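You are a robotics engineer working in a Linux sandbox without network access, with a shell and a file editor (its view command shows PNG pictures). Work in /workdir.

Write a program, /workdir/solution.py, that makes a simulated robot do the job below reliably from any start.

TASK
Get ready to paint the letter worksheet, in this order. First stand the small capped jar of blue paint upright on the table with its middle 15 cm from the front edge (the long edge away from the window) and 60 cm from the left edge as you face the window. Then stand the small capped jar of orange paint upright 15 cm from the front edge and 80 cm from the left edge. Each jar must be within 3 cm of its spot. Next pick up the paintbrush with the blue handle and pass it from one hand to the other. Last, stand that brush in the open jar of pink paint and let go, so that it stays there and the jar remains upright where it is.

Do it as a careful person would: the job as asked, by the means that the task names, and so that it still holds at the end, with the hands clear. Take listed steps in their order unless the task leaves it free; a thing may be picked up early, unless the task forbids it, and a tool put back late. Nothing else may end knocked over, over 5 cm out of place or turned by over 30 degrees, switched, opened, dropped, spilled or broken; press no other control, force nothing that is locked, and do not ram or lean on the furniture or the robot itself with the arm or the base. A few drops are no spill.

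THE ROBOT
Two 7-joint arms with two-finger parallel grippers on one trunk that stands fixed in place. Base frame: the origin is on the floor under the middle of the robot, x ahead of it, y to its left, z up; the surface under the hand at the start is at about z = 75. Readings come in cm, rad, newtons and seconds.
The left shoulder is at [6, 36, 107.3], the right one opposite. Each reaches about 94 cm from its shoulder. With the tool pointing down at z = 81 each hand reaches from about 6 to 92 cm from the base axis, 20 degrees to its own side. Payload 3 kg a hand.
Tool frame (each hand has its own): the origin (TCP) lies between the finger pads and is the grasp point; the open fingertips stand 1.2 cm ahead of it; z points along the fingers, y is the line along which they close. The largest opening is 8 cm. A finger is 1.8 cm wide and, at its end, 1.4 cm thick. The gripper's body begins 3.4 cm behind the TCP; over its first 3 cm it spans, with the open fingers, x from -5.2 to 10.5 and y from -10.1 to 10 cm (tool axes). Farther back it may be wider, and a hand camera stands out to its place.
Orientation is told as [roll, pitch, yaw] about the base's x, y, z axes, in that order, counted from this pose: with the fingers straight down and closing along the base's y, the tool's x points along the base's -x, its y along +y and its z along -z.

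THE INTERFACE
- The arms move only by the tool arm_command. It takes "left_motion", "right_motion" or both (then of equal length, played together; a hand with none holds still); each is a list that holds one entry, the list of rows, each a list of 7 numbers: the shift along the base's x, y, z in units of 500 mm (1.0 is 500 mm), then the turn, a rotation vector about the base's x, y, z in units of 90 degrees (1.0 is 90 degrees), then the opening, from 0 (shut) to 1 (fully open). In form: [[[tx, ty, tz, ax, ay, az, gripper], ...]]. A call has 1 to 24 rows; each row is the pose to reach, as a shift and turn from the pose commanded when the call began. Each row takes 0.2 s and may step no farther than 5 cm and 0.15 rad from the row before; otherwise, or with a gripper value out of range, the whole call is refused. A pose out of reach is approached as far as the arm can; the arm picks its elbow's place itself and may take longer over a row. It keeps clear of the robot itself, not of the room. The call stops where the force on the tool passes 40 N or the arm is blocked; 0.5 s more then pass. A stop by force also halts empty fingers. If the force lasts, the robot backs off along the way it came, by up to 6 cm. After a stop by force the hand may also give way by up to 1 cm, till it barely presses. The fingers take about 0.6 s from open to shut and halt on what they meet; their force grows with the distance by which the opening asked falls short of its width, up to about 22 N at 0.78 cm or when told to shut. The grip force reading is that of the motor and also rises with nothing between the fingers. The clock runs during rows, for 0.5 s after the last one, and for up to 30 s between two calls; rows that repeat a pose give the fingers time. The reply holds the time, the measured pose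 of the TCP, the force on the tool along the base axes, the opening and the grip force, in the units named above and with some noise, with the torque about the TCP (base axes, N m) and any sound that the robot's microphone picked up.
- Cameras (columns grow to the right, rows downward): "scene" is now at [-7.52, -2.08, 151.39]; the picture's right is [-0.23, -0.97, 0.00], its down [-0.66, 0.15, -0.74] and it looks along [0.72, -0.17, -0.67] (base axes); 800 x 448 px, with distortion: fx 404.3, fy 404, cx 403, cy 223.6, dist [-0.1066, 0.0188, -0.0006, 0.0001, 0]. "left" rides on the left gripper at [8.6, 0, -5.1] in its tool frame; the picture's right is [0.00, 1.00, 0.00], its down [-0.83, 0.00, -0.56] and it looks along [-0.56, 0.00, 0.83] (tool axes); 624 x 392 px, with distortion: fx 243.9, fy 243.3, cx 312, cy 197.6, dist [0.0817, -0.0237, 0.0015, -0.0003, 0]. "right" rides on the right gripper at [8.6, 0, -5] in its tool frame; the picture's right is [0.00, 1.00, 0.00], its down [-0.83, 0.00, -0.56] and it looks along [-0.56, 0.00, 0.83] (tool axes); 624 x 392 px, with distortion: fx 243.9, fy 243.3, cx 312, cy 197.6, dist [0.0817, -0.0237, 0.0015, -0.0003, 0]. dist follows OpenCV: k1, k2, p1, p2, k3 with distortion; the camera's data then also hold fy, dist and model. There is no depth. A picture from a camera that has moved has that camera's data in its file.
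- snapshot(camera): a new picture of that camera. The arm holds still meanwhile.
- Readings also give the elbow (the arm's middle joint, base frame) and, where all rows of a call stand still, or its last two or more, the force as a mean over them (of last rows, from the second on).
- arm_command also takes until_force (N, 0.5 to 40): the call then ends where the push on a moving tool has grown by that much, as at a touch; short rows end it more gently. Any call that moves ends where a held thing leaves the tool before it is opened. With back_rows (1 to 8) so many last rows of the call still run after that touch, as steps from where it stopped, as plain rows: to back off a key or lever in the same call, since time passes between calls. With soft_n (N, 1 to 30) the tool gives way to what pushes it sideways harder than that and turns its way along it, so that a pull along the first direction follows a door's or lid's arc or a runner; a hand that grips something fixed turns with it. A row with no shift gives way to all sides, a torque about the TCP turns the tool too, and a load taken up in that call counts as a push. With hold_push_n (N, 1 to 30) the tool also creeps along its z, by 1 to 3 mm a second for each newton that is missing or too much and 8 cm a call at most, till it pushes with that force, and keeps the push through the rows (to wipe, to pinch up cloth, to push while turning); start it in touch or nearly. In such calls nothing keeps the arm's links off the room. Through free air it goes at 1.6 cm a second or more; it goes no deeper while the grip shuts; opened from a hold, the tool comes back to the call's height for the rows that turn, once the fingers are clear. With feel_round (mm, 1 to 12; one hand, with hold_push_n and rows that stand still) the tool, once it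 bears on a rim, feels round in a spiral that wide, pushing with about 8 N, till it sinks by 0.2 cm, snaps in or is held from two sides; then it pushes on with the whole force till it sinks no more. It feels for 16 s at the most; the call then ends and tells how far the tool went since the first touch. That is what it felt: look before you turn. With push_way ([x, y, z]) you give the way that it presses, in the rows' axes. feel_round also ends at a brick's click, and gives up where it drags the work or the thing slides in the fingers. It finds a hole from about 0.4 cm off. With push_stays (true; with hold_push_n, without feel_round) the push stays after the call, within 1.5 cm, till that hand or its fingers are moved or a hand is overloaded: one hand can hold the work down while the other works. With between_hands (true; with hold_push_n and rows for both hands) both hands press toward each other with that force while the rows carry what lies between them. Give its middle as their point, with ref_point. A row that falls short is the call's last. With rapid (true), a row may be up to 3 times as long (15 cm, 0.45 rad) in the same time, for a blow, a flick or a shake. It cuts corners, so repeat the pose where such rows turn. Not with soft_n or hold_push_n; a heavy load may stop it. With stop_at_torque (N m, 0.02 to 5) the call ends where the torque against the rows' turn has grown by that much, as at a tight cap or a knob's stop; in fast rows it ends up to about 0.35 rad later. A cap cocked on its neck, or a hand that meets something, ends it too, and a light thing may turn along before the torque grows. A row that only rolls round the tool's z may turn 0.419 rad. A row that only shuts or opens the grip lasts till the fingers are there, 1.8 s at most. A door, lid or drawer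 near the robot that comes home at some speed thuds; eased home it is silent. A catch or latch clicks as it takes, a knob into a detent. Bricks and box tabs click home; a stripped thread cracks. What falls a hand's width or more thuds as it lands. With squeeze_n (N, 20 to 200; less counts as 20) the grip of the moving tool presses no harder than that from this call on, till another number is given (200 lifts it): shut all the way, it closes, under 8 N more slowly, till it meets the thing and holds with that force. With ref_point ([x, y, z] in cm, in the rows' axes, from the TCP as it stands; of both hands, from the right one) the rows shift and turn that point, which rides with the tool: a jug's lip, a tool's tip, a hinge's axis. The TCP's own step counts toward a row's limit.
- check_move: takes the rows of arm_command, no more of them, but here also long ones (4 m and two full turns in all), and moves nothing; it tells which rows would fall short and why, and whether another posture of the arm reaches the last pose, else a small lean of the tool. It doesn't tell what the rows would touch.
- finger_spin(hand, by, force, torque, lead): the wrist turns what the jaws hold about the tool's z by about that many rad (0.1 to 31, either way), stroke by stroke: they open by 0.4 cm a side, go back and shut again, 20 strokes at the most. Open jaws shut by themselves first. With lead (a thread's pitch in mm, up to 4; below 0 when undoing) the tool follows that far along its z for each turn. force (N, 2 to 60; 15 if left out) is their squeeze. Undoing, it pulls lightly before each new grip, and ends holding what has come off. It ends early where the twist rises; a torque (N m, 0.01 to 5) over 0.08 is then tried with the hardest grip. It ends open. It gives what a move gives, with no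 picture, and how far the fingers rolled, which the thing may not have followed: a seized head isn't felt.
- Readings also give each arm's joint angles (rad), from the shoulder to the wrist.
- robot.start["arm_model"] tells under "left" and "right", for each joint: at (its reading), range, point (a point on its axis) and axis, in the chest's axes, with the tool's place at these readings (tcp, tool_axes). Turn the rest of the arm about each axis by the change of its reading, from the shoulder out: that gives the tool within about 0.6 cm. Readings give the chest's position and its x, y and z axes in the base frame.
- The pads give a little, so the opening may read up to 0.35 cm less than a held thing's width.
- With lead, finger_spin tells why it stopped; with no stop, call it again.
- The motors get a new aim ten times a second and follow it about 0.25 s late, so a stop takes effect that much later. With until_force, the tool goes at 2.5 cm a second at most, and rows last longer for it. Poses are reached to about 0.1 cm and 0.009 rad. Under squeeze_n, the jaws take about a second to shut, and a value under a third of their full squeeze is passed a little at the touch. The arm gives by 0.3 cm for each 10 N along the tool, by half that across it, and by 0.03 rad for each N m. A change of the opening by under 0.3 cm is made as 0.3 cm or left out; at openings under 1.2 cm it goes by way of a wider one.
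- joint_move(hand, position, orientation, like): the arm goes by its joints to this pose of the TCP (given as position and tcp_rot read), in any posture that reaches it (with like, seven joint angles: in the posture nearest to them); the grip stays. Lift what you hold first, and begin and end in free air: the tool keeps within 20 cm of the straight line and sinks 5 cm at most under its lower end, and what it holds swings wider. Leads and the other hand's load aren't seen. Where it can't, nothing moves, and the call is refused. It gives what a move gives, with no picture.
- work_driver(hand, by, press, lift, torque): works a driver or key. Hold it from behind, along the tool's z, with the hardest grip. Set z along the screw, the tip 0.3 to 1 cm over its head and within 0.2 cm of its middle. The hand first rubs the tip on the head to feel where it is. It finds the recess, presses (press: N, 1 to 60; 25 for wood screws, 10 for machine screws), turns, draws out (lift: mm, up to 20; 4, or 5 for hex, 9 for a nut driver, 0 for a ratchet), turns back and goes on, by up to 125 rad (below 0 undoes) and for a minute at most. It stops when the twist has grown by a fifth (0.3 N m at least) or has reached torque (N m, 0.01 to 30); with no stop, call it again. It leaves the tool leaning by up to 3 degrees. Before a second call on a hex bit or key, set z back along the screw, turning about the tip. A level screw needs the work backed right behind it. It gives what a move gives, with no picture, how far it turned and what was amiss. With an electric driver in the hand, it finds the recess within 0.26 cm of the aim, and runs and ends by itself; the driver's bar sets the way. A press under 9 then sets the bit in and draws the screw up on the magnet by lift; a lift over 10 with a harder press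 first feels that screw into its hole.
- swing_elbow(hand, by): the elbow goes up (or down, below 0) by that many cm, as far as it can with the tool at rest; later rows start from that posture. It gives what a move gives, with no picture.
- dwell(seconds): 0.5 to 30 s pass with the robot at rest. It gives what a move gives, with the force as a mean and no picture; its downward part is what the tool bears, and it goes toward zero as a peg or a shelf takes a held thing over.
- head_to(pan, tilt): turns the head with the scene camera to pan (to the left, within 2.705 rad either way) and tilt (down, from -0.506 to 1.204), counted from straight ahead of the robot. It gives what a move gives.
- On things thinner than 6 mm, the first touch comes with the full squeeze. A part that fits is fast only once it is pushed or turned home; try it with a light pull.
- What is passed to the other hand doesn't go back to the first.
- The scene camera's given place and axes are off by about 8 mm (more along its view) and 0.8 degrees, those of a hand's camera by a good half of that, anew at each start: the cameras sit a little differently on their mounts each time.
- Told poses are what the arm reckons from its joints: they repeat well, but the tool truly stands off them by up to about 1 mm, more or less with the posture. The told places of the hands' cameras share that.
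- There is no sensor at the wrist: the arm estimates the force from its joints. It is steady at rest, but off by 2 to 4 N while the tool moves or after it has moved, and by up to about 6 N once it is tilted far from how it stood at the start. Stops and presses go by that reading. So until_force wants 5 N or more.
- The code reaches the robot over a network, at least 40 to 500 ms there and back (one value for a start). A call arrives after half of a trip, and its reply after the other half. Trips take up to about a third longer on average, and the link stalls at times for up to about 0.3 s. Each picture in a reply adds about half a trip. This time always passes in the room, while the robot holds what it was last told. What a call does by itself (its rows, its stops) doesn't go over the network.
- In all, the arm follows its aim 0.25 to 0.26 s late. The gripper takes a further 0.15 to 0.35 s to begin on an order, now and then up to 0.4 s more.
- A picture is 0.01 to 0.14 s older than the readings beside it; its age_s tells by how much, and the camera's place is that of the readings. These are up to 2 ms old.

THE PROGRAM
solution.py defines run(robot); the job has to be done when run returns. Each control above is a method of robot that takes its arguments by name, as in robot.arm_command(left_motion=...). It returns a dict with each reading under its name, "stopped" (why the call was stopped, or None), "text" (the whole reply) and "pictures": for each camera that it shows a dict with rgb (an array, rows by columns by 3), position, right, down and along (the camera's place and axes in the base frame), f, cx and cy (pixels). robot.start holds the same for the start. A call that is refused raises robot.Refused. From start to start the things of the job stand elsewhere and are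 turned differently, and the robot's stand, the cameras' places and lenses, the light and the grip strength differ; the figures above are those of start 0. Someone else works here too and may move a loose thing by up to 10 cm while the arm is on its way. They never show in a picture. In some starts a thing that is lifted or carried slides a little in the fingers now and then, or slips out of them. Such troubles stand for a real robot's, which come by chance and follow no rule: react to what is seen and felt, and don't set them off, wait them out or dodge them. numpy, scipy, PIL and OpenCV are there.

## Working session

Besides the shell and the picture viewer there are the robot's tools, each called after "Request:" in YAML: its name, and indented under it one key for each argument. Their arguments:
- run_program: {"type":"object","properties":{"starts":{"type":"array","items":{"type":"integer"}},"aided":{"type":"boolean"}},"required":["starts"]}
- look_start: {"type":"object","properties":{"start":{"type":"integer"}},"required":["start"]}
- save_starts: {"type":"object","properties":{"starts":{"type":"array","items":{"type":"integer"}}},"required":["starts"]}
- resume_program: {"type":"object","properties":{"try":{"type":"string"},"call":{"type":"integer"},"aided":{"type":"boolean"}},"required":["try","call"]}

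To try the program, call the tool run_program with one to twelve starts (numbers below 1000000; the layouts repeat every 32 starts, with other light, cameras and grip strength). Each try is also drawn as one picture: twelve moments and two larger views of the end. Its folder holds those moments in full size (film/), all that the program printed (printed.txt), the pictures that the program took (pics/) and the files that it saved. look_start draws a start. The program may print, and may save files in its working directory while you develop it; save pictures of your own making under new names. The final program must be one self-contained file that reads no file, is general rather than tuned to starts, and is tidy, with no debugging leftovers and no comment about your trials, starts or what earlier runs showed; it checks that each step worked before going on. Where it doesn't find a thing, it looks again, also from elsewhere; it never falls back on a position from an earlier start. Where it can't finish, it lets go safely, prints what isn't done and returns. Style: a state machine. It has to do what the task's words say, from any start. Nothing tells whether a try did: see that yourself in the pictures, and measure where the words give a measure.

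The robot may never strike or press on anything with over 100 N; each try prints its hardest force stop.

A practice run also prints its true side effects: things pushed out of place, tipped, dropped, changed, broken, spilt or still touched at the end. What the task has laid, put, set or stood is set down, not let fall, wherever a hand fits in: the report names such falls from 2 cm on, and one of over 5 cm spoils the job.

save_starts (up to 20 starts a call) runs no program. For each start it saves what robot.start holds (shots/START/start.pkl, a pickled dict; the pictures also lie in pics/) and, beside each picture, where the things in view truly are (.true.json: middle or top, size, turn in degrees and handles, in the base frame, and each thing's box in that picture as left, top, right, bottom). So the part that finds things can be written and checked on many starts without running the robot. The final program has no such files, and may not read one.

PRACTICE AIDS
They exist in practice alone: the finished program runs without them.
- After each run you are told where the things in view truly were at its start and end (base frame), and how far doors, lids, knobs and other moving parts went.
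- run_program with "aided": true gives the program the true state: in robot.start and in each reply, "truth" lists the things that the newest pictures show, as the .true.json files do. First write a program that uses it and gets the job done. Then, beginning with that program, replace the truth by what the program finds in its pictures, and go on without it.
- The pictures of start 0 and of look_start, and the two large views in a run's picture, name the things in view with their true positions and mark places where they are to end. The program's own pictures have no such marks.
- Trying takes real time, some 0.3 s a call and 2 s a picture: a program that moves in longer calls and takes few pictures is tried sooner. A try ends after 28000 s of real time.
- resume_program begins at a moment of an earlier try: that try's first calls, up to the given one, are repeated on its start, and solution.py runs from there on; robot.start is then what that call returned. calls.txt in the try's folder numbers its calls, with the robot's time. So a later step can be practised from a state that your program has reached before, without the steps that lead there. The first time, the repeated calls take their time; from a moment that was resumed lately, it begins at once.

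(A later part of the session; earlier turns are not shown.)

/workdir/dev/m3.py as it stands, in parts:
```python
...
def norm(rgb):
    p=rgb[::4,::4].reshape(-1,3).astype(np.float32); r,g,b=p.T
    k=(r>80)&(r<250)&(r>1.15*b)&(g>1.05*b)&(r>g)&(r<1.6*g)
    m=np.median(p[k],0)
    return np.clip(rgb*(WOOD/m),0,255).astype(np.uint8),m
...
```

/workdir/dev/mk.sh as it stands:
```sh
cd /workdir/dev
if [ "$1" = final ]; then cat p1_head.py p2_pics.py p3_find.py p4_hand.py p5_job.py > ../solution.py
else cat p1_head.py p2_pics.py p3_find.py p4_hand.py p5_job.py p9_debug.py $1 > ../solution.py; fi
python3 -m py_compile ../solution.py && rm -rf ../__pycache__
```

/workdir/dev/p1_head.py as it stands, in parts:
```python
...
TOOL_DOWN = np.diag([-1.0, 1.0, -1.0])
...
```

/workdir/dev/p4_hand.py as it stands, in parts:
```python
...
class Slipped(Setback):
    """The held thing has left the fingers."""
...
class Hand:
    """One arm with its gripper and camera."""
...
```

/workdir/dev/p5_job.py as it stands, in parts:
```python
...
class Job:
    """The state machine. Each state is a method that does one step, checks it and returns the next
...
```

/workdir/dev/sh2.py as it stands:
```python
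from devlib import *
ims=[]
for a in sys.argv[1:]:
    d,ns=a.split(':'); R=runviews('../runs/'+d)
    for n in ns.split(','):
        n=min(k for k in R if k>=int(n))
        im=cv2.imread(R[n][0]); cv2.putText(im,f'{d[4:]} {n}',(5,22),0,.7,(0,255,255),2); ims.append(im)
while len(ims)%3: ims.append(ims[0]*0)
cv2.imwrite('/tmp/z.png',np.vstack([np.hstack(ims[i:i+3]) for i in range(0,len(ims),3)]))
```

Request:
run_program:
  starts: [48,49,50,51,54,55]

```text
start 48: the program ran to its end; ended at 345 s after 148 calls; force stops 0; side effects: none; picture: runs/016_start48/film.png
truly, at the start (base frame, cm): 
truly, at the end (base frame, cm): 
MOVE survey blue jar [2.7 1.2 0. ]
MOVE blue jar [-3.7  9.3  0. ]
pick_jar: the blue jar is no longer where it was
MOVE survey orange jar [-0.4 -1.4  0. ]
MOVE orange jar [-0.3  1.5  0. ]
pick_jar: the orange jar is no longer where it was
MOVE brush [-4.8 -3.6  0. ]
pick_brush: the brush is no longer where it was
MOVE pink [3.  0.4 0. ]
aim_brush: the pink jar is no longer where it was
The job is done.

start 49: the program ran to its end; ended at 368 s after 148 calls; force stops 0; side effects: none; picture: runs/016_start49/film.png
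truly, at the start (base frame, cm): 
truly, at the end (base frame, cm): paint jar middle [43.9, 11.9, 76.8], turned -56.0 degrees; painting table top [70.0, 0.0, 75.0], turned -90.0 degrees; paint jar middle [44.0, -8.1, 76.8], turned 148.0 degrees; round brush middle [70.1, 10.0, 83.3], turned -20.0 degrees; paint jar middle [73.9, 8.6, 76.8], turned -90.0 degrees; number block middle [59.5, 49.2, 76.7], turned -78.0 degrees; number block middle [59.9, 43.0, 76.7], turned -93.0 degrees; number block middle [59.9, 55.4, 76.7], turned -95.0 degrees; letter block middle [66.0, 43.6, 76.7], turned -86.0 degrees; letter block middle [66.4, 49.8, 76.7], turned -99.0 degrees; crayon middle [63.0, 35.5, 75.4], turned 3.0 degrees; letter block middle [66.0, 56.0, 76.7], turned -83.0 degrees; shape worksheet middle [67.5, -50.0, 75.0], its own corners [[56.5, -35.5, 75.0], [57.5, -65.2, 75.0], [78.5, -64.5, 75.0], [77.5, -34.8, 75.0]], 100% lying open; crayon middle [63.6, 33.1, 75.4], turned -4.0 degrees; crayon middle [63.0, 30.7, 75.4], turned 2.0 degrees; crayon middle [63.6, 28.3, 75.4], turned -2.0 degrees
MOVE survey blue jar [-3.1  5.1  0. ]
MOVE blue jar [-1.  -1.1  0. ]
pick_jar: the blue jar is no longer where it was
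MOVE survey orange jar [ 4.9 -8.7  0. ]
MOVE orange jar [ 1.2 -5.9  0. ]
pick_jar: the orange jar is no longer where it was
MOVE brush [-1.5  0.1  0. ]
pick_brush: the brush is no longer where it was
MOVE pink [ 1.5 -2.6  0. ]
aim_brush: the pink jar is no longer where it was
The job is done.

start 50: the program ran to its end; ended at 356 s after 151 calls; force stops 0; side effects: none; picture: runs/016_start50/film.png
truly, at the start (base frame, cm): 
truly, at the end (base frame, cm): paint jar middle [39.2, 21.7, 76.8], turned -54.0 degrees; painting table top [65.0, 10.0, 75.0], turned -90.0 degrees; paint jar middle [39.2, 1.8, 76.8], turned 148.0 degrees; round brush middle [66.0, 19.0, 83.3], turned -17.0 degrees; paint jar middle [70.2, 17.8, 76.8], turned 137.0 degrees; number block middle [54.9, 53.0, 76.7], turned -93.0 degrees; number block middle [54.5, 59.2, 76.7], turned -78.0 degrees; crayon middle [58.0, 45.5, 75.4], turned 3.0 degrees; crayon middle [58.6, 43.1, 75.4], turned -4.0 degrees; crayon middle [58.0, 40.7, 75.4], turned 2.0 degrees; letter block middle [61.0, 53.6, 76.7], turned -86.0 degrees; crayon middle [58.6, 38.3, 75.4], turned -2.0 degrees; number block middle [54.9, 65.4, 76.7], turned -95.0 degrees; shape worksheet middle [62.5, -40.0, 75.0], its own corners [[51.5, -25.5, 75.0], [52.5, -55.2, 75.0], [73.5, -54.5, 75.0], [72.5, -24.8, 75.0]], 100% lying open; letter block middle [61.4, 59.8, 76.7], turned -99.0 degrees; jar cap middle [39.2, 21.7, 78.3], turned -54.0 degrees
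MOVE survey blue jar [ 5.5 -2.5  0. ]
MOVE blue jar [6.8 7.3 0. ]
pick_jar: the blue jar is no longer where it was
MOVE survey orange jar [ 9.3 -3.7  0. ]
MOVE orange jar [-1.2  0.9  0. ]
pick_jar: the orange jar is no longer where it was
MOVE brush [-5.5 -2.4  0. ]
pick_brush: the brush is no longer where it was
MOVE pink [ 2.9 -5.3  0. ]
aim_brush: the pink jar is no longer where it was
The job is done.

start 51: the program ran to its end; ended at 338 s after 148 calls; force stops 0; side effects: none; picture: runs/016_start51/film.png
truly, at the start (base frame, cm): 
truly, at the end (base frame, cm): paint jar middle [44.3, 17.0, 76.8], turned -54.0 degrees; painting table top [70.0, 5.0, 75.0], turned -90.0 degrees; paint jar middle [44.3, -3.0, 76.8], turned 148.0 degrees; round brush middle [70.0, 14.9, 83.2], turned -18.0 degrees; paint jar middle [73.7, 13.8, 76.8], turned -89.0 degrees; number block middle [59.9, 48.0, 76.7], turned -93.0 degrees; number block middle [59.5, 54.2, 76.7], turned -78.0 degrees; number block middle [59.9, 60.4, 76.7], turned -95.0 degrees; crayon middle [63.0, 40.5, 75.4], turned 3.0 degrees; letter block middle [66.0, 48.6, 76.7], turned -86.0 degrees; crayon middle [63.6, 38.1, 75.4], turned -4.0 degrees; crayon middle [63.0, 35.7, 75.4], turned 2.0 degrees; letter block middle [66.4, 54.8, 76.7], turned -99.0 degrees; shape worksheet middle [67.5, -45.0, 75.0], its own corners [[56.5, -30.5, 75.0], [57.5, -60.2, 75.0], [78.5, -59.5, 75.0], [77.5, -29.8, 75.0]], 100% lying open; crayon middle [63.6, 33.3, 75.4], turned -2.0 degrees; letter block middle [66.0, 61.0, 76.7], turned -83.0 degrees
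MOVE survey blue jar [-2.3 -1.9  0. ]
MOVE blue jar [-1.8 -5.7  0. ]
pick_jar: the blue jar is no longer where it was
MOVE survey orange jar [ 1.5 -0.2  0. ]
MOVE orange jar [ 1.2 -2.7  0. ]
pick_jar: the orange jar is no longer where it was
MOVE brush [ 1.5 -0.4  0. ]
pick_brush: the brush is no longer where it was
MOVE pink [0.1 1.5 0. ]
aim_brush: the pink jar is no longer where it was
The job is done.

start 54: the program ran to its end; ended at 403 s after 148 calls; force stops 0; side effects: none; picture: runs/016_start54/film.png
truly, at the start (base frame, cm): 
truly, at the end (base frame, cm): paint jar middle [44.2, 16.9, 76.8], turned -55.0 degrees; painting table top [70.0, 5.0, 75.0], turned -90.0 degrees; paint jar middle [44.1, -3.2, 76.8], turned 148.0 degrees; round brush middle [70.0, 14.8, 83.2], turned -15.0 degrees; paint jar middle [73.7, 13.7, 76.8], turned -90.0 degrees; number block middle [59.9, 48.0, 76.7], turned -93.0 degrees; number block middle [59.5, 54.2, 76.7], turned -78.0 degrees; number block middle [59.9, 60.4, 76.7], turned -95.0 degrees; crayon middle [63.0, 40.5, 75.4], turned 3.0 degrees; letter block middle [66.0, 48.6, 76.7], turned -86.0 degrees; crayon middle [63.6, 38.1, 75.4], turned -4.0 degrees; crayon middle [63.0, 35.7, 75.4], turned 2.0 degrees; shape worksheet middle [67.5, -45.0, 75.0], its own corners [[56.5, -30.5, 75.0], [57.5, -60.2, 75.0], [78.5, -59.5, 75.0], [77.5, -29.8, 75.0]], 100% lying open; letter block middle [66.4, 54.8, 76.7], turned -99.0 degrees; crayon middle [63.6, 33.3, 75.4], turned -2.0 degrees; letter block middle [66.0, 61.0, 76.7], turned -83.0 degrees
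MOVE survey blue jar [-0.7 -6.   0. ]
MOVE blue jar [1.5 0.2 0. ]
pick_jar: the blue jar is no longer where it was
MOVE survey orange jar [1.2 0.9 0. ]
MOVE orange jar [-5.5  2.4  0. ]
pick_jar: the orange jar is no longer where it was
MOVE brush [2.8 1.1 0. ]
pick_brush: the brush is no longer where it was
MOVE pink [-1.7 -2.5  0. ]
aim_brush: the pink jar is no longer where it was
The job is done.

start 55: the program ran to its end; ended at 339 s after 138 calls; force stops 0; side effects: none; picture: runs/016_start55/film.png
truly, at the start (base frame, cm): 
truly, at the end (base frame, cm): paint jar middle [38.8, 16.9, 76.8], turned -55.0 degrees; painting table top [65.0, 5.0, 75.0], turned -90.0 degrees; paint jar middle [38.9, -3.2, 76.8], turned 148.0 degrees; round brush middle [65.2, 14.9, 83.2], turned -19.0 degrees; paint jar middle [68.8, 13.6, 76.8], turned -90.0 degrees; number block middle [54.9, 48.0, 76.7], turned -93.0 degrees; number block middle [54.5, 54.2, 76.7], turned -78.0 degrees; number block middle [54.9, 60.4, 76.7], turned -95.0 degrees; crayon middle [58.0, 40.5, 75.4], turned 3.0 degrees; letter block middle [61.0, 48.6, 76.7], turned -86.0 degrees; crayon middle [58.6, 38.1, 75.4], turned -4.0 degrees; shape worksheet middle [62.5, -45.0, 75.0], its own corners [[51.5, -30.5, 75.0], [52.5, -60.2, 75.0], [73.5, -59.5, 75.0], [72.5, -29.8, 75.0]], 100% lying open; letter block middle [61.4, 54.8, 76.7], turned -99.0 degrees; crayon middle [58.0, 35.7, 75.4], turned 2.0 degrees; letter block middle [61.0, 61.0, 76.7], turned -83.0 degrees; crayon middle [58.6, 33.3, 75.4], turned -2.0 degrees
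MOVE survey blue jar [-6.8  7.3  0. ]
MOVE blue jar [-5.   8.7  0. ]
pick_jar: the blue jar is no longer where it was
MOVE survey orange jar [-0.1 -6.   0. ]
MOVE orange jar [-2.5  9.7  0. ]
pick_jar: the orange jar is no longer where it was
MOVE brush [0.7 1.3 0. ]
pick_brush: the brush is no longer where it was
MOVE pink [-0.6  1.4  0. ]
The job is done.
```

```bash
cd /workdir/dev; cat > x_slip.py <<'E'


# dev only: open the fingers at random moments of a carry
import zlib as _z
_rng = [None]; _count = Counter()
_init = Job.__init__
def _i(self, robot):
    _init(self, robot); _rng[0] = np.random.default_rng(_z.crc32(np.asarray(robot.start["pictures"]["left"]["rgb"]).tobytes())); _count.clear()
Job.__init__ = _i
_send = Hand.send
def send(self, rows, **options):
    r = _rng[0]; key = (self.name, self.load)
    other = [h for h in self.link.hands if h is not self][0]
    if self.load and not other.load and not options and len(rows) > 3 and np.linalg.norm(rows[-1][:3]) > 0.02 \
            and _count[key] < (2 if key == ("left", "brush") else 1) and r.random() < (0.4 if "jar" in self.load or self.name == "right" else 0.33):
        _count[key] += 1
        k = int(r.integers(1, len(rows)))
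        rows = [list(row) for row in rows[:k + 3]]
        for row in rows[k:]: row[6] = (self.gap + 1.2) / 8
        thing = self.load; self.load = None
        _send(self, rows); self.opening = self.gap + 0.3 if self.gap < 1 else self.gap
        self.opening = max(self.opening, rows[-1][6] * 8)
        _send(self, self.rows([(np.zeros(3), TOOL_DOWN)] * 2, (np.zeros(3), TOOL_DOWN)) if False else [[0, 0, 0, 0, 0, 0, self.opening / 8]] * 2)
        self.load = thing; slip = Slipped(self); self.load = None
        print("DROP", thing, np.round(self.place)); raise slip
    return _send(self, rows, **options)
Hand.send = send
E
sh mk.sh x_slip.py
```

```text
(no output)
```

Request:
run_program:
  starts: [32,33,34,35,36,37,38,39,56,57,59,60]

```text
start 32: the program ran to its end; ended at 453 s after 189 calls; force stops 0; side effects: fine brush was pushed out of place; fine brush was dropped, not set down; picture: runs/017_start32/film.png
truly, at the start (base frame, cm): 
truly, at the end (base frame, cm): paint jar middle [44.3, 21.9, 76.8], turned -54.0 degrees; painting table top [70.0, 10.0, 75.0], turned -90.0 degrees; paint jar middle [44.2, 1.9, 76.8], turned 148.0 degrees; round brush middle [77.9, 11.7, 82.2], turned 107.0 degrees; paint jar middle [75.9, 18.1, 76.8], turned -125.0 degrees; number block middle [59.9, 53.0, 76.7], turned -93.0 degrees; number block middle [59.5, 59.2, 76.7], turned -78.0 degrees; crayon middle [63.0, 45.5, 75.4], turned 3.0 degrees; jar cap middle [44.3, 21.9, 78.3], turned -54.0 degrees; crayon middle [63.6, 43.1, 75.4], turned -4.0 degrees; crayon middle [63.0, 40.7, 75.4], turned 2.0 degrees; number block middle [59.9, 65.4, 76.7], turned -95.0 degrees; crayon middle [63.6, 38.3, 75.4], turned -2.0 degrees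; letter block middle [66.0, 53.6, 76.7], turned -86.0 degrees; shape worksheet middle [67.5, -40.0, 75.0], its own corners [[56.5, -25.5, 75.0], [57.5, -55.2, 75.0], [78.5, -54.5, 75.0], [77.5, -24.8, 75.0]], 100% lying open; letter block middle [66.4, 59.8, 76.7], turned -99.0 degrees
DROP blue jar [45. 21. 82.]
set_down_jar: the left hand lost the blue jar
DROP orange jar [53.  5. 82.]
set_down_jar: the left hand lost the orange jar
DROP brush [ 66. -11.  81.]
pick_brush: the right hand lost the brush
DROP brush [72. 19. 99.]
aim_brush: the left hand lost the brush
DROP brush [69. 25. 81.]
pick_brush: the left hand lost the brush
The job is done.

start 33: the program ran to its end; ended at 561 s after 217 calls; force stops 0; side effects: none; picture: runs/017_start33/film.png
truly, at the start (base frame, cm): 
truly, at the end (base frame, cm): paint jar middle [49.2, 16.6, 76.8], turned -54.0 degrees; painting table top [75.0, 5.0, 75.0], turned -90.0 degrees; paint jar middle [49.0, -3.3, 76.8], turned 148.0 degrees; round brush middle [86.5, 24.8, 75.3], turned -132.0 degrees; paint jar middle [79.9, 15.1, 76.8], turned -53.0 degrees; number block middle [64.9, 48.0, 76.7], turned -93.0 degrees; number block middle [64.5, 54.2, 76.7], turned -78.0 degrees; number block middle [64.9, 60.4, 76.7], turned -95.0 degrees; crayon middle [68.0, 40.5, 75.4], turned 3.0 degrees; letter block middle [71.0, 48.6, 76.7], turned -86.0 degrees; crayon middle [68.6, 38.1, 75.4], turned -4.0 degrees; jar cap middle [49.2, 16.6, 78.3], turned -54.0 degrees; crayon middle [68.0, 35.7, 75.4], turned 2.0 degrees; shape worksheet middle [72.5, -45.0, 75.0], its own corners [[61.5, -30.5, 75.0], [62.5, -60.2, 75.0], [83.5, -59.5, 75.0], [82.5, -29.8, 75.0]], 100% lying open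; letter block middle [71.4, 54.8, 76.7], turned -99.0 degrees; crayon middle [68.6, 33.3, 75.4], turned -2.0 degrees
truly, parts that move: desk fan speed dial turns from 0 (shut) to 120 (open) degrees: 0 at the start, 0 to 0 on the way, 0 at the end; desk fan vanes turns from 0 (shut) to 180 (open) degrees: -0.3 at the start, -6.5 to -0.3 on the way, -6.5 at the end
DROP brush [ 57. -16.  80.]
pick_brush: the right hand lost the brush
DROP brush [77. 16. 91.]
release_brush: the left hand lost the brush
pick_brush: the brush is no longer where it was
pick_brush: no grasp is in the left hand's reach
pick_brush: no grasp is in the left hand's reach
pick_brush: no grasp is in the left hand's reach
pick_brush: no grasp is in the left hand's reach
pick_brush: no grasp is in the left hand's reach
pick_brush: no grasp is in the left hand's reach
pick_brush: no grasp is in the left hand's reach
Not done: brush in jar, check

start 34: the program ran to its end; ended at 420 s after 175 calls; force stops 0; side effects: none; picture: runs/017_start34/film.png
truly, at the start (base frame, cm): 
truly, at the end (base frame, cm): paint jar middle [49.1, 11.8, 76.8], turned -55.0 degrees; painting table top [75.0, 0.0, 75.0], turned -90.0 degrees; paint jar middle [49.1, -8.2, 76.8], turned 152.0 degrees; round brush middle [75.2, 9.9, 83.2], turned -19.0 degrees; paint jar middle [78.8, 8.7, 76.8], turned -90.0 degrees; number block middle [64.5, 49.2, 76.7], turned -78.0 degrees; number block middle [64.9, 43.0, 76.7], turned -93.0 degrees; number block middle [64.9, 55.4, 76.7], turned -95.0 degrees; letter block middle [71.0, 43.6, 76.7], turned -86.0 degrees; crayon middle [68.0, 35.5, 75.4], turned 3.0 degrees; letter block middle [71.4, 49.8, 76.7], turned -99.0 degrees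; letter block middle [71.0, 56.0, 76.7], turned -83.0 degrees; shape worksheet middle [72.5, -50.0, 75.0], its own corners [[61.5, -35.5, 75.0], [62.5, -65.2, 75.0], [83.5, -64.5, 75.0], [82.5, -34.8, 75.0]], 100% lying open; crayon middle [68.6, 33.1, 75.4], turned -4.0 degrees; crayon middle [68.0, 30.7, 75.4], turned 2.0 degrees; crayon middle [68.6, 28.3, 75.4], turned -2.0 degrees
DROP blue jar [67.  2. 82.]
pick_jar: the left hand lost the blue jar
DROP orange jar [72.  0. 82.]
pick_jar: the left hand lost the orange jar
pick_jar: the left hand lost the orange jar
pick_jar: the left hand lost the orange jar
DROP brush [ 58. -10.  80.]
pick_brush: the right hand lost the brush
The job is done.

start 35: the program ran to its end; ended at 452 s after 176 calls; force stops 0; side effects: none; picture: runs/017_start35/film.png
truly, at the start (base frame, cm): 
truly, at the end (base frame, cm): paint jar middle [49.1, 16.9, 76.8], turned -55.0 degrees; painting table top [75.0, 5.0, 75.0], turned -90.0 degrees; paint jar middle [49.3, -3.2, 76.8], turned 147.0 degrees; round brush middle [79.7, 9.9, 83.2], turned 101.0 degrees; paint jar middle [78.8, 13.6, 76.8], turned -90.0 degrees; number block middle [64.9, 48.0, 76.7], turned -93.0 degrees; number block middle [64.5, 54.2, 76.7], turned -78.0 degrees; number block middle [64.9, 60.4, 76.7], turned -95.0 degrees; crayon middle [68.0, 40.5, 75.4], turned 3.0 degrees; jar cap middle [49.1, 16.9, 78.3], turned -55.0 degrees; letter block middle [71.0, 48.6, 76.7], turned -86.0 degrees; crayon middle [68.6, 38.1, 75.4], turned -4.0 degrees; crayon middle [68.0, 35.7, 75.4], turned 2.0 degrees; shape worksheet middle [72.5, -45.0, 75.0], its own corners [[61.5, -30.5, 75.0], [62.5, -60.2, 75.0], [83.5, -59.5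, 75.0], [82.5, -29.8, 75.0]], 100% lying open; letter block middle [71.4, 54.8, 76.7], turned -99.0 degrees; crayon middle [68.6, 33.3, 75.4], turned -2.0 degrees
DROP orange jar [72.  6. 82.]
pick_jar: the left hand lost the orange jar
DROP brush [ 55. -28.  81.]
pick_brush: the right hand lost the brush
DROP brush [52. -9. 96.]
find_pink_jar: the left hand lost the brush
DROP brush [55. -4. 89.]
find_pink_jar: the left hand lost the brush
The job is done.

start 36: the program ran to its end; ended at 685 s after 270 calls; force stops 0; side effects: none; picture: runs/017_start36/film.png
truly, at the start (base frame, cm): 
truly, at the end (base frame, cm): paint jar middle [44.0, 16.8, 76.8], turned -60.0 degrees; painting table top [70.0, 5.0, 75.0], turned -90.0 degrees; paint jar middle [44.1, -3.3, 76.8], turned 151.0 degrees; round brush middle [76.7, 8.0, 82.1], turned 105.0 degrees; paint jar middle [75.0, 14.6, 76.8], turned 26.0 degrees; number block middle [59.9, 48.0, 76.7], turned -93.0 degrees; number block middle [59.5, 54.2, 76.7], turned -78.0 degrees; number block middle [59.9, 60.4, 76.7], turned -95.0 degrees; crayon middle [63.0, 40.5, 75.4], turned 3.0 degrees; letter block middle [66.0, 48.6, 76.7], turned -86.0 degrees; crayon middle [63.6, 38.1, 75.4], turned -4.0 degrees; crayon middle [63.0, 35.7, 75.4], turned 2.0 degrees; shape worksheet middle [67.5, -45.0, 75.0], its own corners [[56.5, -30.5, 75.0], [57.5, -60.2, 75.0], [78.5, -59.5, 75.0], [77.5, -29.8, 75.0]], 100% lying open; letter block middle [66.4, 54.8, 76.7], turned -99.0 degrees; crayon middle [63.6, 33.3, 75.4], turned -2.0 degrees; letter block middle [66.0, 61.0, 76.7], turned -83.0 degrees
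DROP blue jar [59.  9. 82.]
set_down_jar: the left hand lost the blue jar
DROP orange jar [67.  6. 82.]
pick_jar: the left hand lost the orange jar
DROP brush [ 43. -23.  88.]
pass_brush: the right hand lost the brush
DROP brush [72. 16. 91.]
release_brush: the left hand lost the brush
DROP brush [88. 20. 81.]
pick_brush: the left hand lost the brush
The job is done.

start 37: the program ran to its end; ended at 507 s after 199 calls; force stops 0; side effects: brush was dropped, not set down; picture: runs/017_start37/film.png
truly, at the start (base frame, cm): 
truly, at the end (base frame, cm): paint jar middle [44.4, 11.8, 76.8], turned -56.0 degrees; painting table top [70.0, 0.0, 75.0], turned -90.0 degrees; paint jar middle [44.5, -8.2, 76.8], turned 146.0 degrees; round brush middle [74.4, 4.8, 83.3], turned 94.0 degrees; paint jar middle [73.9, 8.6, 76.8], turned -91.0 degrees; number block middle [59.5, 49.2, 76.7], turned -78.0 degrees; number block middle [59.9, 43.0, 76.7], turned -93.0 degrees; number block middle [59.9, 55.4, 76.7], turned -95.0 degrees; letter block middle [66.0, 43.6, 76.7], turned -86.0 degrees; letter block middle [66.4, 49.8, 76.7], turned -99.0 degrees; crayon middle [63.0, 35.5, 75.4], turned 3.0 degrees; letter block middle [66.0, 56.0, 76.7], turned -83.0 degrees; shape worksheet middle [67.5, -50.0, 75.0], its own corners [[56.5, -35.5, 75.0], [57.5, -65.2, 75.0], [78.5, -64.5, 75.0], [77.5, -34.8, 75.0]], 100% lying open; crayon middle [63.6, 33.1, 75.4], turned -4.0 degrees; crayon middle [63.0, 30.7, 75.4], turned 2.0 degrees; crayon middle [63.6, 28.3, 75.4], turned -2.0 degrees
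DROP blue jar [44. 12. 82.]
set_down_jar: the left hand lost the blue jar
DROP orange jar [67.  1. 82.]
pick_jar: the left hand lost the orange jar
DROP brush [ 49. -25.  80.]
pick_brush: the right hand lost the brush
DROP brush [56. -4. 98.]
find_pink_jar: the left hand lost the brush
pick_brush: the left hand met something on the way down
DROP brush [73.  6. 99.]
aim_brush: the left hand lost the brush
The job is done.

start 38: the program ran to its end; ended at 768 s after 284 calls; force stops 0; side effects: jar pink/cap was pushed out of place; jar pink was pushed out of place; picture: runs/017_start38/film.png
truly, at the start (base frame, cm): 
truly, at the end (base frame, cm): paint jar middle [49.2, 11.8, 76.8], turned -55.0 degrees; painting table top [75.0, 0.0, 75.0], turned -90.0 degrees; paint jar middle [49.2, -8.2, 76.8], turned 148.0 degrees; round brush middle [95.7, 28.4, 75.3], turned -146.0 degrees; paint jar middle [86.0, 23.5, 76.8], turned -82.0 degrees; number block middle [64.5, 49.2, 76.7], turned -78.0 degrees; number block middle [64.9, 43.0, 76.7], turned -93.0 degrees; number block middle [64.9, 55.4, 76.7], turned -95.0 degrees; letter block middle [71.0, 43.6, 76.7], turned -86.0 degrees; letter block middle [71.4, 49.8, 76.7], turned -99.0 degrees; crayon middle [68.0, 35.5, 75.4], turned 3.0 degrees; letter block middle [71.0, 56.0, 76.7], turned -83.0 degrees; shape worksheet middle [72.5, -50.0, 75.0], its own corners [[61.5, -35.5, 75.0], [62.5, -65.2, 75.0], [83.5, -64.5, 75.0], [82.5, -34.8, 75.0]], 100% lying open; crayon middle [68.6, 33.1, 75.4], turned -4.0 degrees; crayon middle [68.0, 30.7, 75.4], turned 2.0 degrees; crayon middle [68.6, 28.3, 75.4], turned -2.0 degrees
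pick_brush: the right hand met something on the way down
DROP brush [ 51. -20.  81.]
pick_brush: the right hand lost the brush
pick_brush: the right hand met something on the way down
pick_brush: the right hand met something on the way down
pick_brush: the right hand met something on the way down
pick_brush: the right hand met something on the way down
pick_brush: the right hand met something on the way down
pick_brush: the right hand met something on the way down
DROP brush [76. 10. 91.]
release_brush: the left hand lost the brush
pick_brush: no grasp is in the left hand's reach
pick_brush: no grasp is in the left hand's reach
pick_brush: no grasp is in the left hand's reach
pick_brush: no grasp is in the left hand's reach
pick_brush: no grasp is in the left hand's reach
pick_brush: no grasp is in the left hand's reach
pick_brush: no grasp is in the left hand's reach
pick_brush: no grasp is in the left hand's reach
Not done: brush in jar, check

start 39: the program ran to its end; ended at 299 s after 126 calls; force stops 0; side effects: none; picture: runs/017_start39/film.png
truly, at the start (base frame, cm): 
truly, at the end (base frame, cm): paint jar middle [44.1, 16.8, 76.8], turned -55.0 degrees; painting table top [70.0, 5.0, 75.0], turned -90.0 degrees; paint jar middle [44.1, -3.2, 76.8], turned 148.0 degrees; round brush middle [70.2, 14.9, 83.2], turned -19.0 degrees; paint jar middle [73.8, 13.6, 76.8], turned -90.0 degrees; number block middle [59.9, 48.0, 76.7], turned -93.0 degrees; number block middle [59.5, 54.2, 76.7], turned -78.0 degrees; number block middle [59.9, 60.4, 76.7], turned -95.0 degrees; crayon middle [63.0, 40.5, 75.4], turned 3.0 degrees; letter block middle [66.0, 48.6, 76.7], turned -86.0 degrees; crayon middle [63.6, 38.1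, 75.4], turned -4.0 degrees; crayon middle [63.0, 35.7, 75.4], turned 2.0 degrees; shape worksheet middle [67.5, -45.0, 75.0], its own corners [[56.5, -30.5, 75.0], [57.5, -60.2, 75.0], [78.5, -59.5, 75.0], [77.5, -29.8, 75.0]], 100% lying open; letter block middle [66.4, 54.8, 76.7], turned -99.0 degrees; crayon middle [63.6, 33.3, 75.4], turned -2.0 degrees; letter block middle [66.0, 61.0, 76.7], turned -83.0 degrees
DROP brush [ 42. -23.  81.]
pick_brush: the right hand lost the brush
The job is done.

start 56: the program ran to its end; ended at 583 s after 215 calls; force stops 0; side effects: brush was dropped, not set down; picture: runs/017_start56/film.png
truly, at the start (base frame, cm): 
truly, at the end (base frame, cm): paint jar middle [44.1, 16.8, 76.8], turned -55.0 degrees; painting table top [70.0, 5.0, 75.0], turned -90.0 degrees; paint jar middle [44.3, -3.2, 76.8], turned 150.0 degrees; round brush middle [74.5, 9.8, 83.2], turned 100.0 degrees; paint jar middle [73.9, 13.6, 76.8], turned -90.0 degrees; number block middle [59.9, 48.0, 76.7], turned -93.0 degrees; number block middle [59.5, 54.2, 76.7], turned -78.0 degrees; number block middle [59.9, 60.4, 76.7], turned -95.0 degrees; crayon middle [63.0, 40.5, 75.4], turned 3.0 degrees; letter block middle [66.0, 48.6, 76.7], turned -86.0 degrees; crayon middle [63.6, 38.1, 75.4], turned -4.0 degrees; crayon middle [63.0, 35.7, 75.4], turned 2.0 degrees; shape worksheet middle [67.5, -45.0, 75.0], its own corners [[56.5, -30.5, 75.0], [57.5, -60.2, 75.0], [78.5, -59.5, 75.0], [77.5, -29.8, 75.0]], 100% lying open; letter block middle [66.4, 54.8, 76.7], turned -99.0 degrees; crayon middle [63.6, 33.3, 75.4], turned -2.0 degrees; letter block middle [66.0, 61.0, 76.7], turned -83.0 degrees
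DROP blue jar [62.  7. 81.]
pick_jar: the left hand lost the blue jar
DROP orange jar [59.  2. 82.]
set_down_jar: the left hand lost the orange jar
pick_jar: the left hand lost the orange jar
DROP brush [ 52. -23.  88.]
pass_brush: the right hand lost the brush
DROP brush [70. 15. 99.]
aim_brush: the left hand lost the brush
DROP brush [69. 12. 97.]
find_pink_jar: the left hand lost the brush
pick_brush: the left hand met something on the way down
The job is done.

start 57: the program ran to its end; ended at 311 s after 127 calls; force stops 0; side effects: none; picture: runs/017_start57/film.png
truly, at the start (base frame, cm): 
truly, at the end (base frame, cm): paint jar middle [43.9, 22.0, 76.8], turned -55.0 degrees; painting table top [70.0, 10.0, 75.0], turned -90.0 degrees; paint jar middle [44.1, 1.8, 76.8], turned 149.0 degrees; round brush middle [70.1, 19.5, 83.2], turned -14.0 degrees; paint jar middle [73.9, 18.5, 76.8], turned -90.0 degrees; number block middle [59.9, 53.0, 76.7], turned -93.0 degrees; number block middle [59.5, 59.2, 76.7], turned -78.0 degrees; crayon middle [63.0, 45.5, 75.4], turned 3.0 degrees; jar cap middle [43.9, 22.0, 78.3], turned -55.0 degrees; crayon middle [63.6, 43.1, 75.4], turned -4.0 degrees; crayon middle [63.0, 40.7, 75.4], turned 2.0 degrees; number block middle [59.9, 65.4, 76.7], turned -95.0 degrees; crayon middle [63.6, 38.3, 75.4], turned -2.0 degrees; letter block middle [66.0, 53.6, 76.7], turned -86.0 degrees; shape worksheet middle [67.5, -40.0, 75.0], its own corners [[56.5, -25.5, 75.0], [57.5, -55.2, 75.0], [78.5, -54.5, 75.0], [77.5, -24.8, 75.0]], 100% lying open; letter block middle [66.4, 59.8, 76.7], turned -99.0 degrees
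DROP orange jar [45.  2. 82.]
set_down_jar: the left hand lost the orange jar
The job is done.

start 59: the program ran to its end; ended at 354 s after 144 calls; force stops 0; side effects: none; picture: runs/017_start59/film.png
truly, at the start (base frame, cm): 
truly, at the end (base frame, cm): paint jar middle [44.2, 11.8, 76.8], turned -54.0 degrees; painting table top [70.0, 0.0, 75.0], turned -90.0 degrees; paint jar middle [44.2, -8.2, 76.8], turned 152.0 degrees; round brush middle [70.4, 10.1, 83.2], turned -24.0 degrees; paint jar middle [73.9, 8.6, 76.8], turned -90.0 degrees; number block middle [59.5, 49.2, 76.7], turned -78.0 degrees; number block middle [59.9, 43.0, 76.7], turned -93.0 degrees; number block middle [59.9, 55.4, 76.7], turned -95.0 degrees; letter block middle [66.0, 43.6, 76.7], turned -86.0 degrees; letter block middle [66.4, 49.8, 76.7], turned -99.0 degrees; crayon middle [63.0, 35.5, 75.4], turned 3.0 degrees; letter block middle [66.0, 56.0, 76.7], turned -83.0 degrees; shape worksheet middle [67.5, -50.0, 75.0], its own corners [[56.5, -35.5, 75.0], [57.5, -65.2, 75.0], [78.5, -64.5, 75.0], [77.5, -34.8, 75.0]], 100% lying open; crayon middle [63.6, 33.1, 75.4], turned -4.0 degrees; crayon middle [63.0, 30.7, 75.4], turned 2.0 degrees; crayon middle [63.6, 28.3, 75.4], turned -2.0 degrees
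DROP blue jar [62.  3. 82.]
pick_jar: the left hand lost the blue jar
DROP orange jar [56. -4. 82.]
set_down_jar: the left hand lost the orange jar
pick_jar: the left hand met something on the way down
The job is done.

start 60: the program ran to its end; ended at 447 s after 177 calls; force stops 0; side effects: none; picture: runs/017_start60/film.png
truly, at the start (base frame, cm): 
truly, at the end (base frame, cm): paint jar middle [39.3, 16.7, 76.8], turned -54.0 degrees; painting table top [65.0, 5.0, 75.0], turned -90.0 degrees; paint jar middle [39.3, -3.3, 76.8], turned 148.0 degrees; round brush middle [69.5, 9.7, 83.2], turned 98.0 degrees; paint jar middle [69.0, 13.5, 76.8], turned -90.0 degrees; number block middle [54.9, 48.0, 76.7], turned -93.0 degrees; number block middle [54.5, 54.2, 76.7], turned -78.0 degrees; number block middle [54.9, 60.4, 76.7], turned -95.0 degrees; crayon middle [58.0, 40.5, 75.4], turned 3.0 degrees; letter block middle [61.0, 48.6, 76.7], turned -86.0 degrees; crayon middle [58.6, 38.1, 75.4], turned -4.0 degrees; letter block middle [61.4, 54.8, 76.7], turned -99.0 degrees; shape worksheet middle [62.5, -45.0, 75.0], its own corners [[51.5, -30.5, 75.0], [52.5, -60.2, 75.0], [73.5, -59.5, 75.0], [72.5, -29.8, 75.0]], 100% lying open; crayon middle [58.0, 35.7, 75.4], turned 2.0 degrees; letter block middle [61.0, 61.0, 76.7], turned -83.0 degrees; crayon middle [58.6, 33.3, 75.4], turned -2.0 degrees
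DROP blue jar [57.  7. 82.]
pick_jar: the left hand lost the blue jar
DROP brush [ 45. -27.  88.]
pick_brush: the right hand lost the brush
DROP brush [65. 15. 99.]
aim_brush: the left hand lost the brush
DROP brush [55. 18. 80.]
pick_brush: the left hand lost the brush
The job is done.
```

View /workdir/runs/017_start32/film.png

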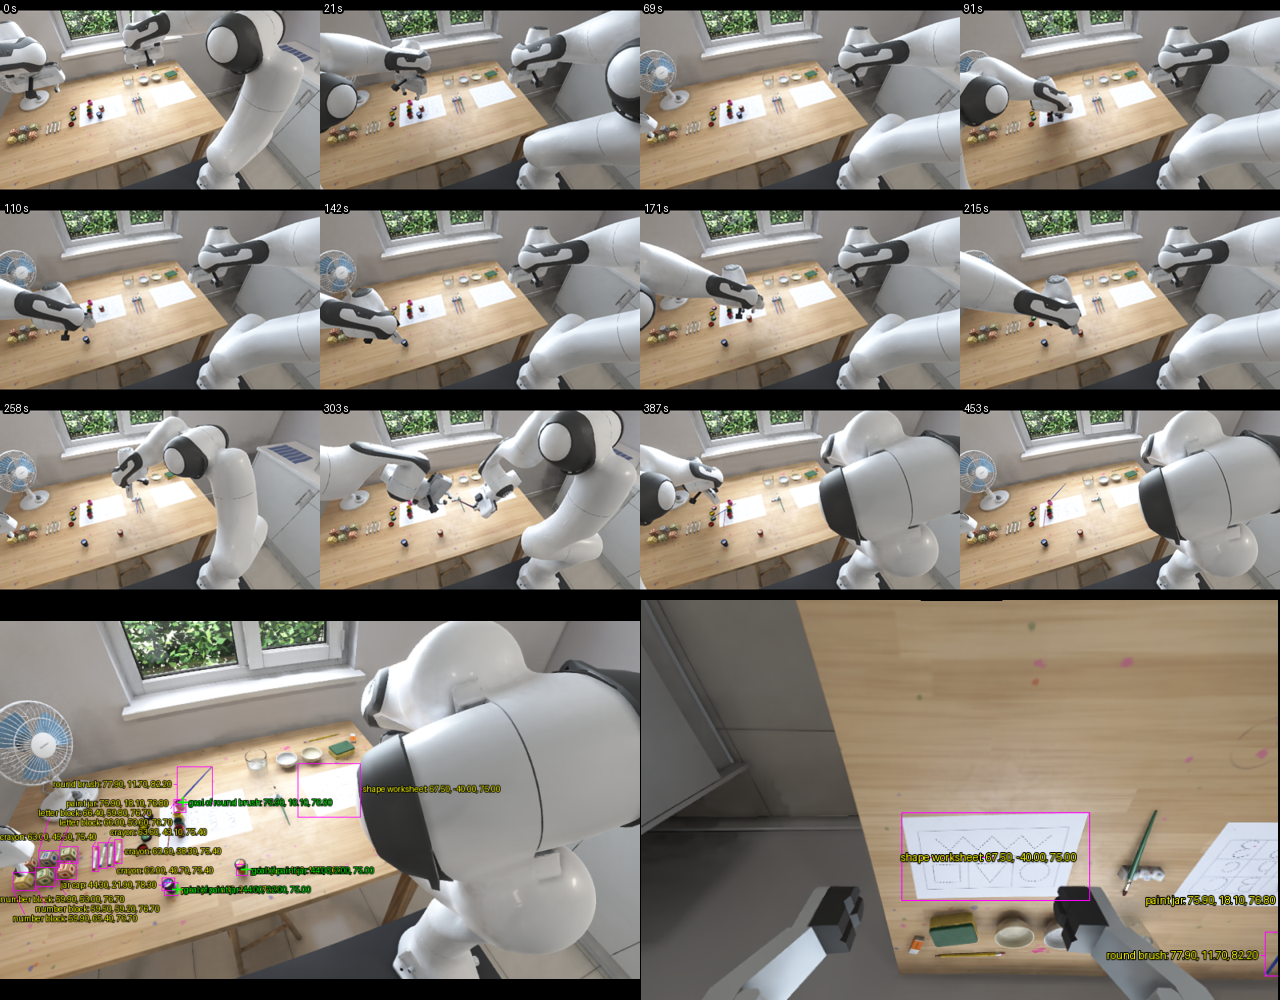

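```bash
cd /workdir/dev; grep -n "snapshot\|>>\|!!\|^Brush" ../runs/017_start32/log.txt | sed -e "s/snapshot {'camera': '\(.\).*/s\1/" -e 's/^[0-9]*://' | awk '/find_brush/{f=1} f' | tr '\n' ' ' | sed -e 's/array//g' -e 's/  */ /g' | cut -c1-3000
```

```text
>> find_brush 91 sr 93 sr 95 sr Brush(tip=([ 74.51, -11.36, 76.8 ]), way=([-1. , -0. , -0.08])) >> pick_brush >> choose_grasp 98 sr !! pick_brush the right hand lost the brush >> recover >> find_brush 107 sr 109 sr 111 sr Brush(tip=([ 74.07, -13.68, 77.27]), way=([-0.99, 0.13, -0.11])) >> pick_brush >> choose_grasp 114 sr >> pass_brush >> measure_held 123 sl Brush(tip=([ 7.32, -0. , -0.56]), way=([-0.99, 0. , 0.11])) >> measure_held 125 sl Brush(tip=([ 7.32, 0. , -0.51]), way=([-0.99, -0. , 0.11])) >> measure_held 131 sr Brush(tip=([ 0.02, 0. , 16.04]), way=([-0., -0., -1.])) >> find_pink_jar 134 sl >> aim_brush !! aim_brush the left hand lost the brush >> recover >> find_brush 138 sl 140 sl 142 sl Brush(tip=([76.19, 14.38, 75.27]), way=([-0.55, 0.83, 0.07])) >> pick_brush >> choose_grasp 145 sl !! pick_brush the left hand lost the brush >> recover >> find_brush 153 sl 155 sl 157 sl Brush(tip=([75.76, 14. , 75.26]), way=([-0.51, 0.86, 0.07])) >> pick_brush >> choose_grasp 160 sl >> find_pink_jar 167 sl >> aim_brush >> measure_held 171 sr Brush(tip=([-13.04, 0. , 1.54]), way=([ 1. , 0. , -0.07])) >> check_mouth 172 sr >> insert_brush >> measure_held 176 sr Brush(tip=([-12.93, -0. , 1.5 ]), way=([ 1. , -0. , -0.07])) >> check_mouth 177 sr >> release_brush >> check_brush 181 sr >> check_all 186 sl 188 sl >> finish 
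```

```bash
cd /workdir/dev; python3 sh2.py 017_start32:98,114,123,131,171,181; ./lg 017_start32 96 30 | cut -c1-150
```

```text
96 right t 236.8 [ 65.55 -11.1   88.02] gap 1.39  q [ 0.11  0.55  0.31  1.84 -0.24  0.79 -2.6 ] 
[ 65.54 -11.1   76.58] 3.14 [-0.  0.] 1.4 0.07 room 0.14
97 right t 239.3 [ 65.6  -11.05  83.57] gap 1.39  q [ 0.12  0.64  0.29  1.83 -0.27  0.72 -2.58] 
99 right t 243.9 [ 65.49 -11.14  77.94] gap 1.39  q [ 0.16  0.74  0.24  1.81 -0.29  0.62 -2.57] 
100 right t 248.1 [ 65.51 -11.16  76.56] gap 1.39  q [ 0.17  0.77  0.24  1.8  -0.3   0.61 -2.56] 
101 right t 249.4 [ 65.51 -11.15  76.57] gap 0.43  q [ 0.17  0.77  0.24  1.8  -0.3   0.61 -2.56] 
102 right t 251.5 [ 65.54 -11.15  80.87] gap 1.63  q [ 0.14  0.68  0.27  1.83 -0.28  0.67 -2.57] 
103 right t 252.5 [ 65.53 -11.15  80.86] gap 1.63  q [ 0.14  0.68  0.27  1.83 -0.28  0.67 -2.57] 
!! pick_brush the right hand lost the brush
>> recover
104 right t 253.9 [ 65.5  -11.09  88.06] gap 1.63  q [ 0.11  0.55  0.32  1.84 -0.24  0.78 -2.6 ] 
>> find_brush
105 right t 258.4 [ 64.63 -10.69  88.02] gap 7.97  q [ 0.41  0.51 -0.    1.88  0.    0.75 -0.92] 
106 right t 263.0 [ 63.79 -10.22  87.98] gap 7.97  q [ 0.73  0.52 -0.33  1.89  0.23  0.76  0.77] 
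108 right t 267.6 [ 65.55 -14.74  87.99] gap 7.97  q [ 0.42  0.5  -0.08  1.9   0.05  0.75 -0.74] 
110 right t 272.3 [ 67.97 -12.84  88.01] gap 7.97  q [ 0.17  0.58  0.21  1.77 -0.15  0.81 -2.23] 
Brush(tip=array([ 74.07, -13.68,  77.27]), way=array([-0.99,  0.13, -0.11]))
>> pick_brush
>> choose_grasp
112 right t 277.0 [ 66.67 -12.79  88.05] gap 1.42  q [ 0.12  0.56  0.27  1.82 -0.21  0.8  -2.51] 
[ 66.66 -12.83  76.98] 3.01 [0. 0.] 1.4 0.02 room -0.14
113 right t 279.4 [ 66.67 -12.83  83.95] gap 1.42  q [ 0.13  0.63  0.25  1.82 -0.23  0.73 -2.5 ] 
115 right t 284.0 [ 66.67 -12.84  78.3 ] gap 1.42  q [ 0.15  0.74  0.23  1.79 -0.27  0.64 -2.47] 
116 right t 288.0 [ 66.62 -12.84  76.97] gap 1.42  q [ 0.15  0.77  0.22  1.78 -0.28  0.62 -2.47] 
117 right t 289.3 [ 66.62 -12.85  76.96] gap 0.43  q [ 0.15  0.77  0.22  1.78 -0.28  0.62 -2.47] 
118 right t 290.9 [ 66.65 -12.82  81.34] gap 0.43  q [ 0.13  0.68  0.26  1.8  -0.25  0.69 -2.48] 
119 right t 292.3 [ 66.6  -12.87  88.03] gap 0.43  q [ 0.12  0.56  0.26  1.82 -0.19  0.8  -2.52] 
>> pass_brush
120 right t 295.7 [ 56.39 -16.34  88.53] gap 0.43  q [-0.2   0.27  0.53  2.35  0.59  0.42 -2.43] 
121 right t 299.0 [ 46.05 -19.95  88.99] gap 0.43  q [-0.44  0.03  0.63  2.65  1.47  0.76 -2.49] 
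```

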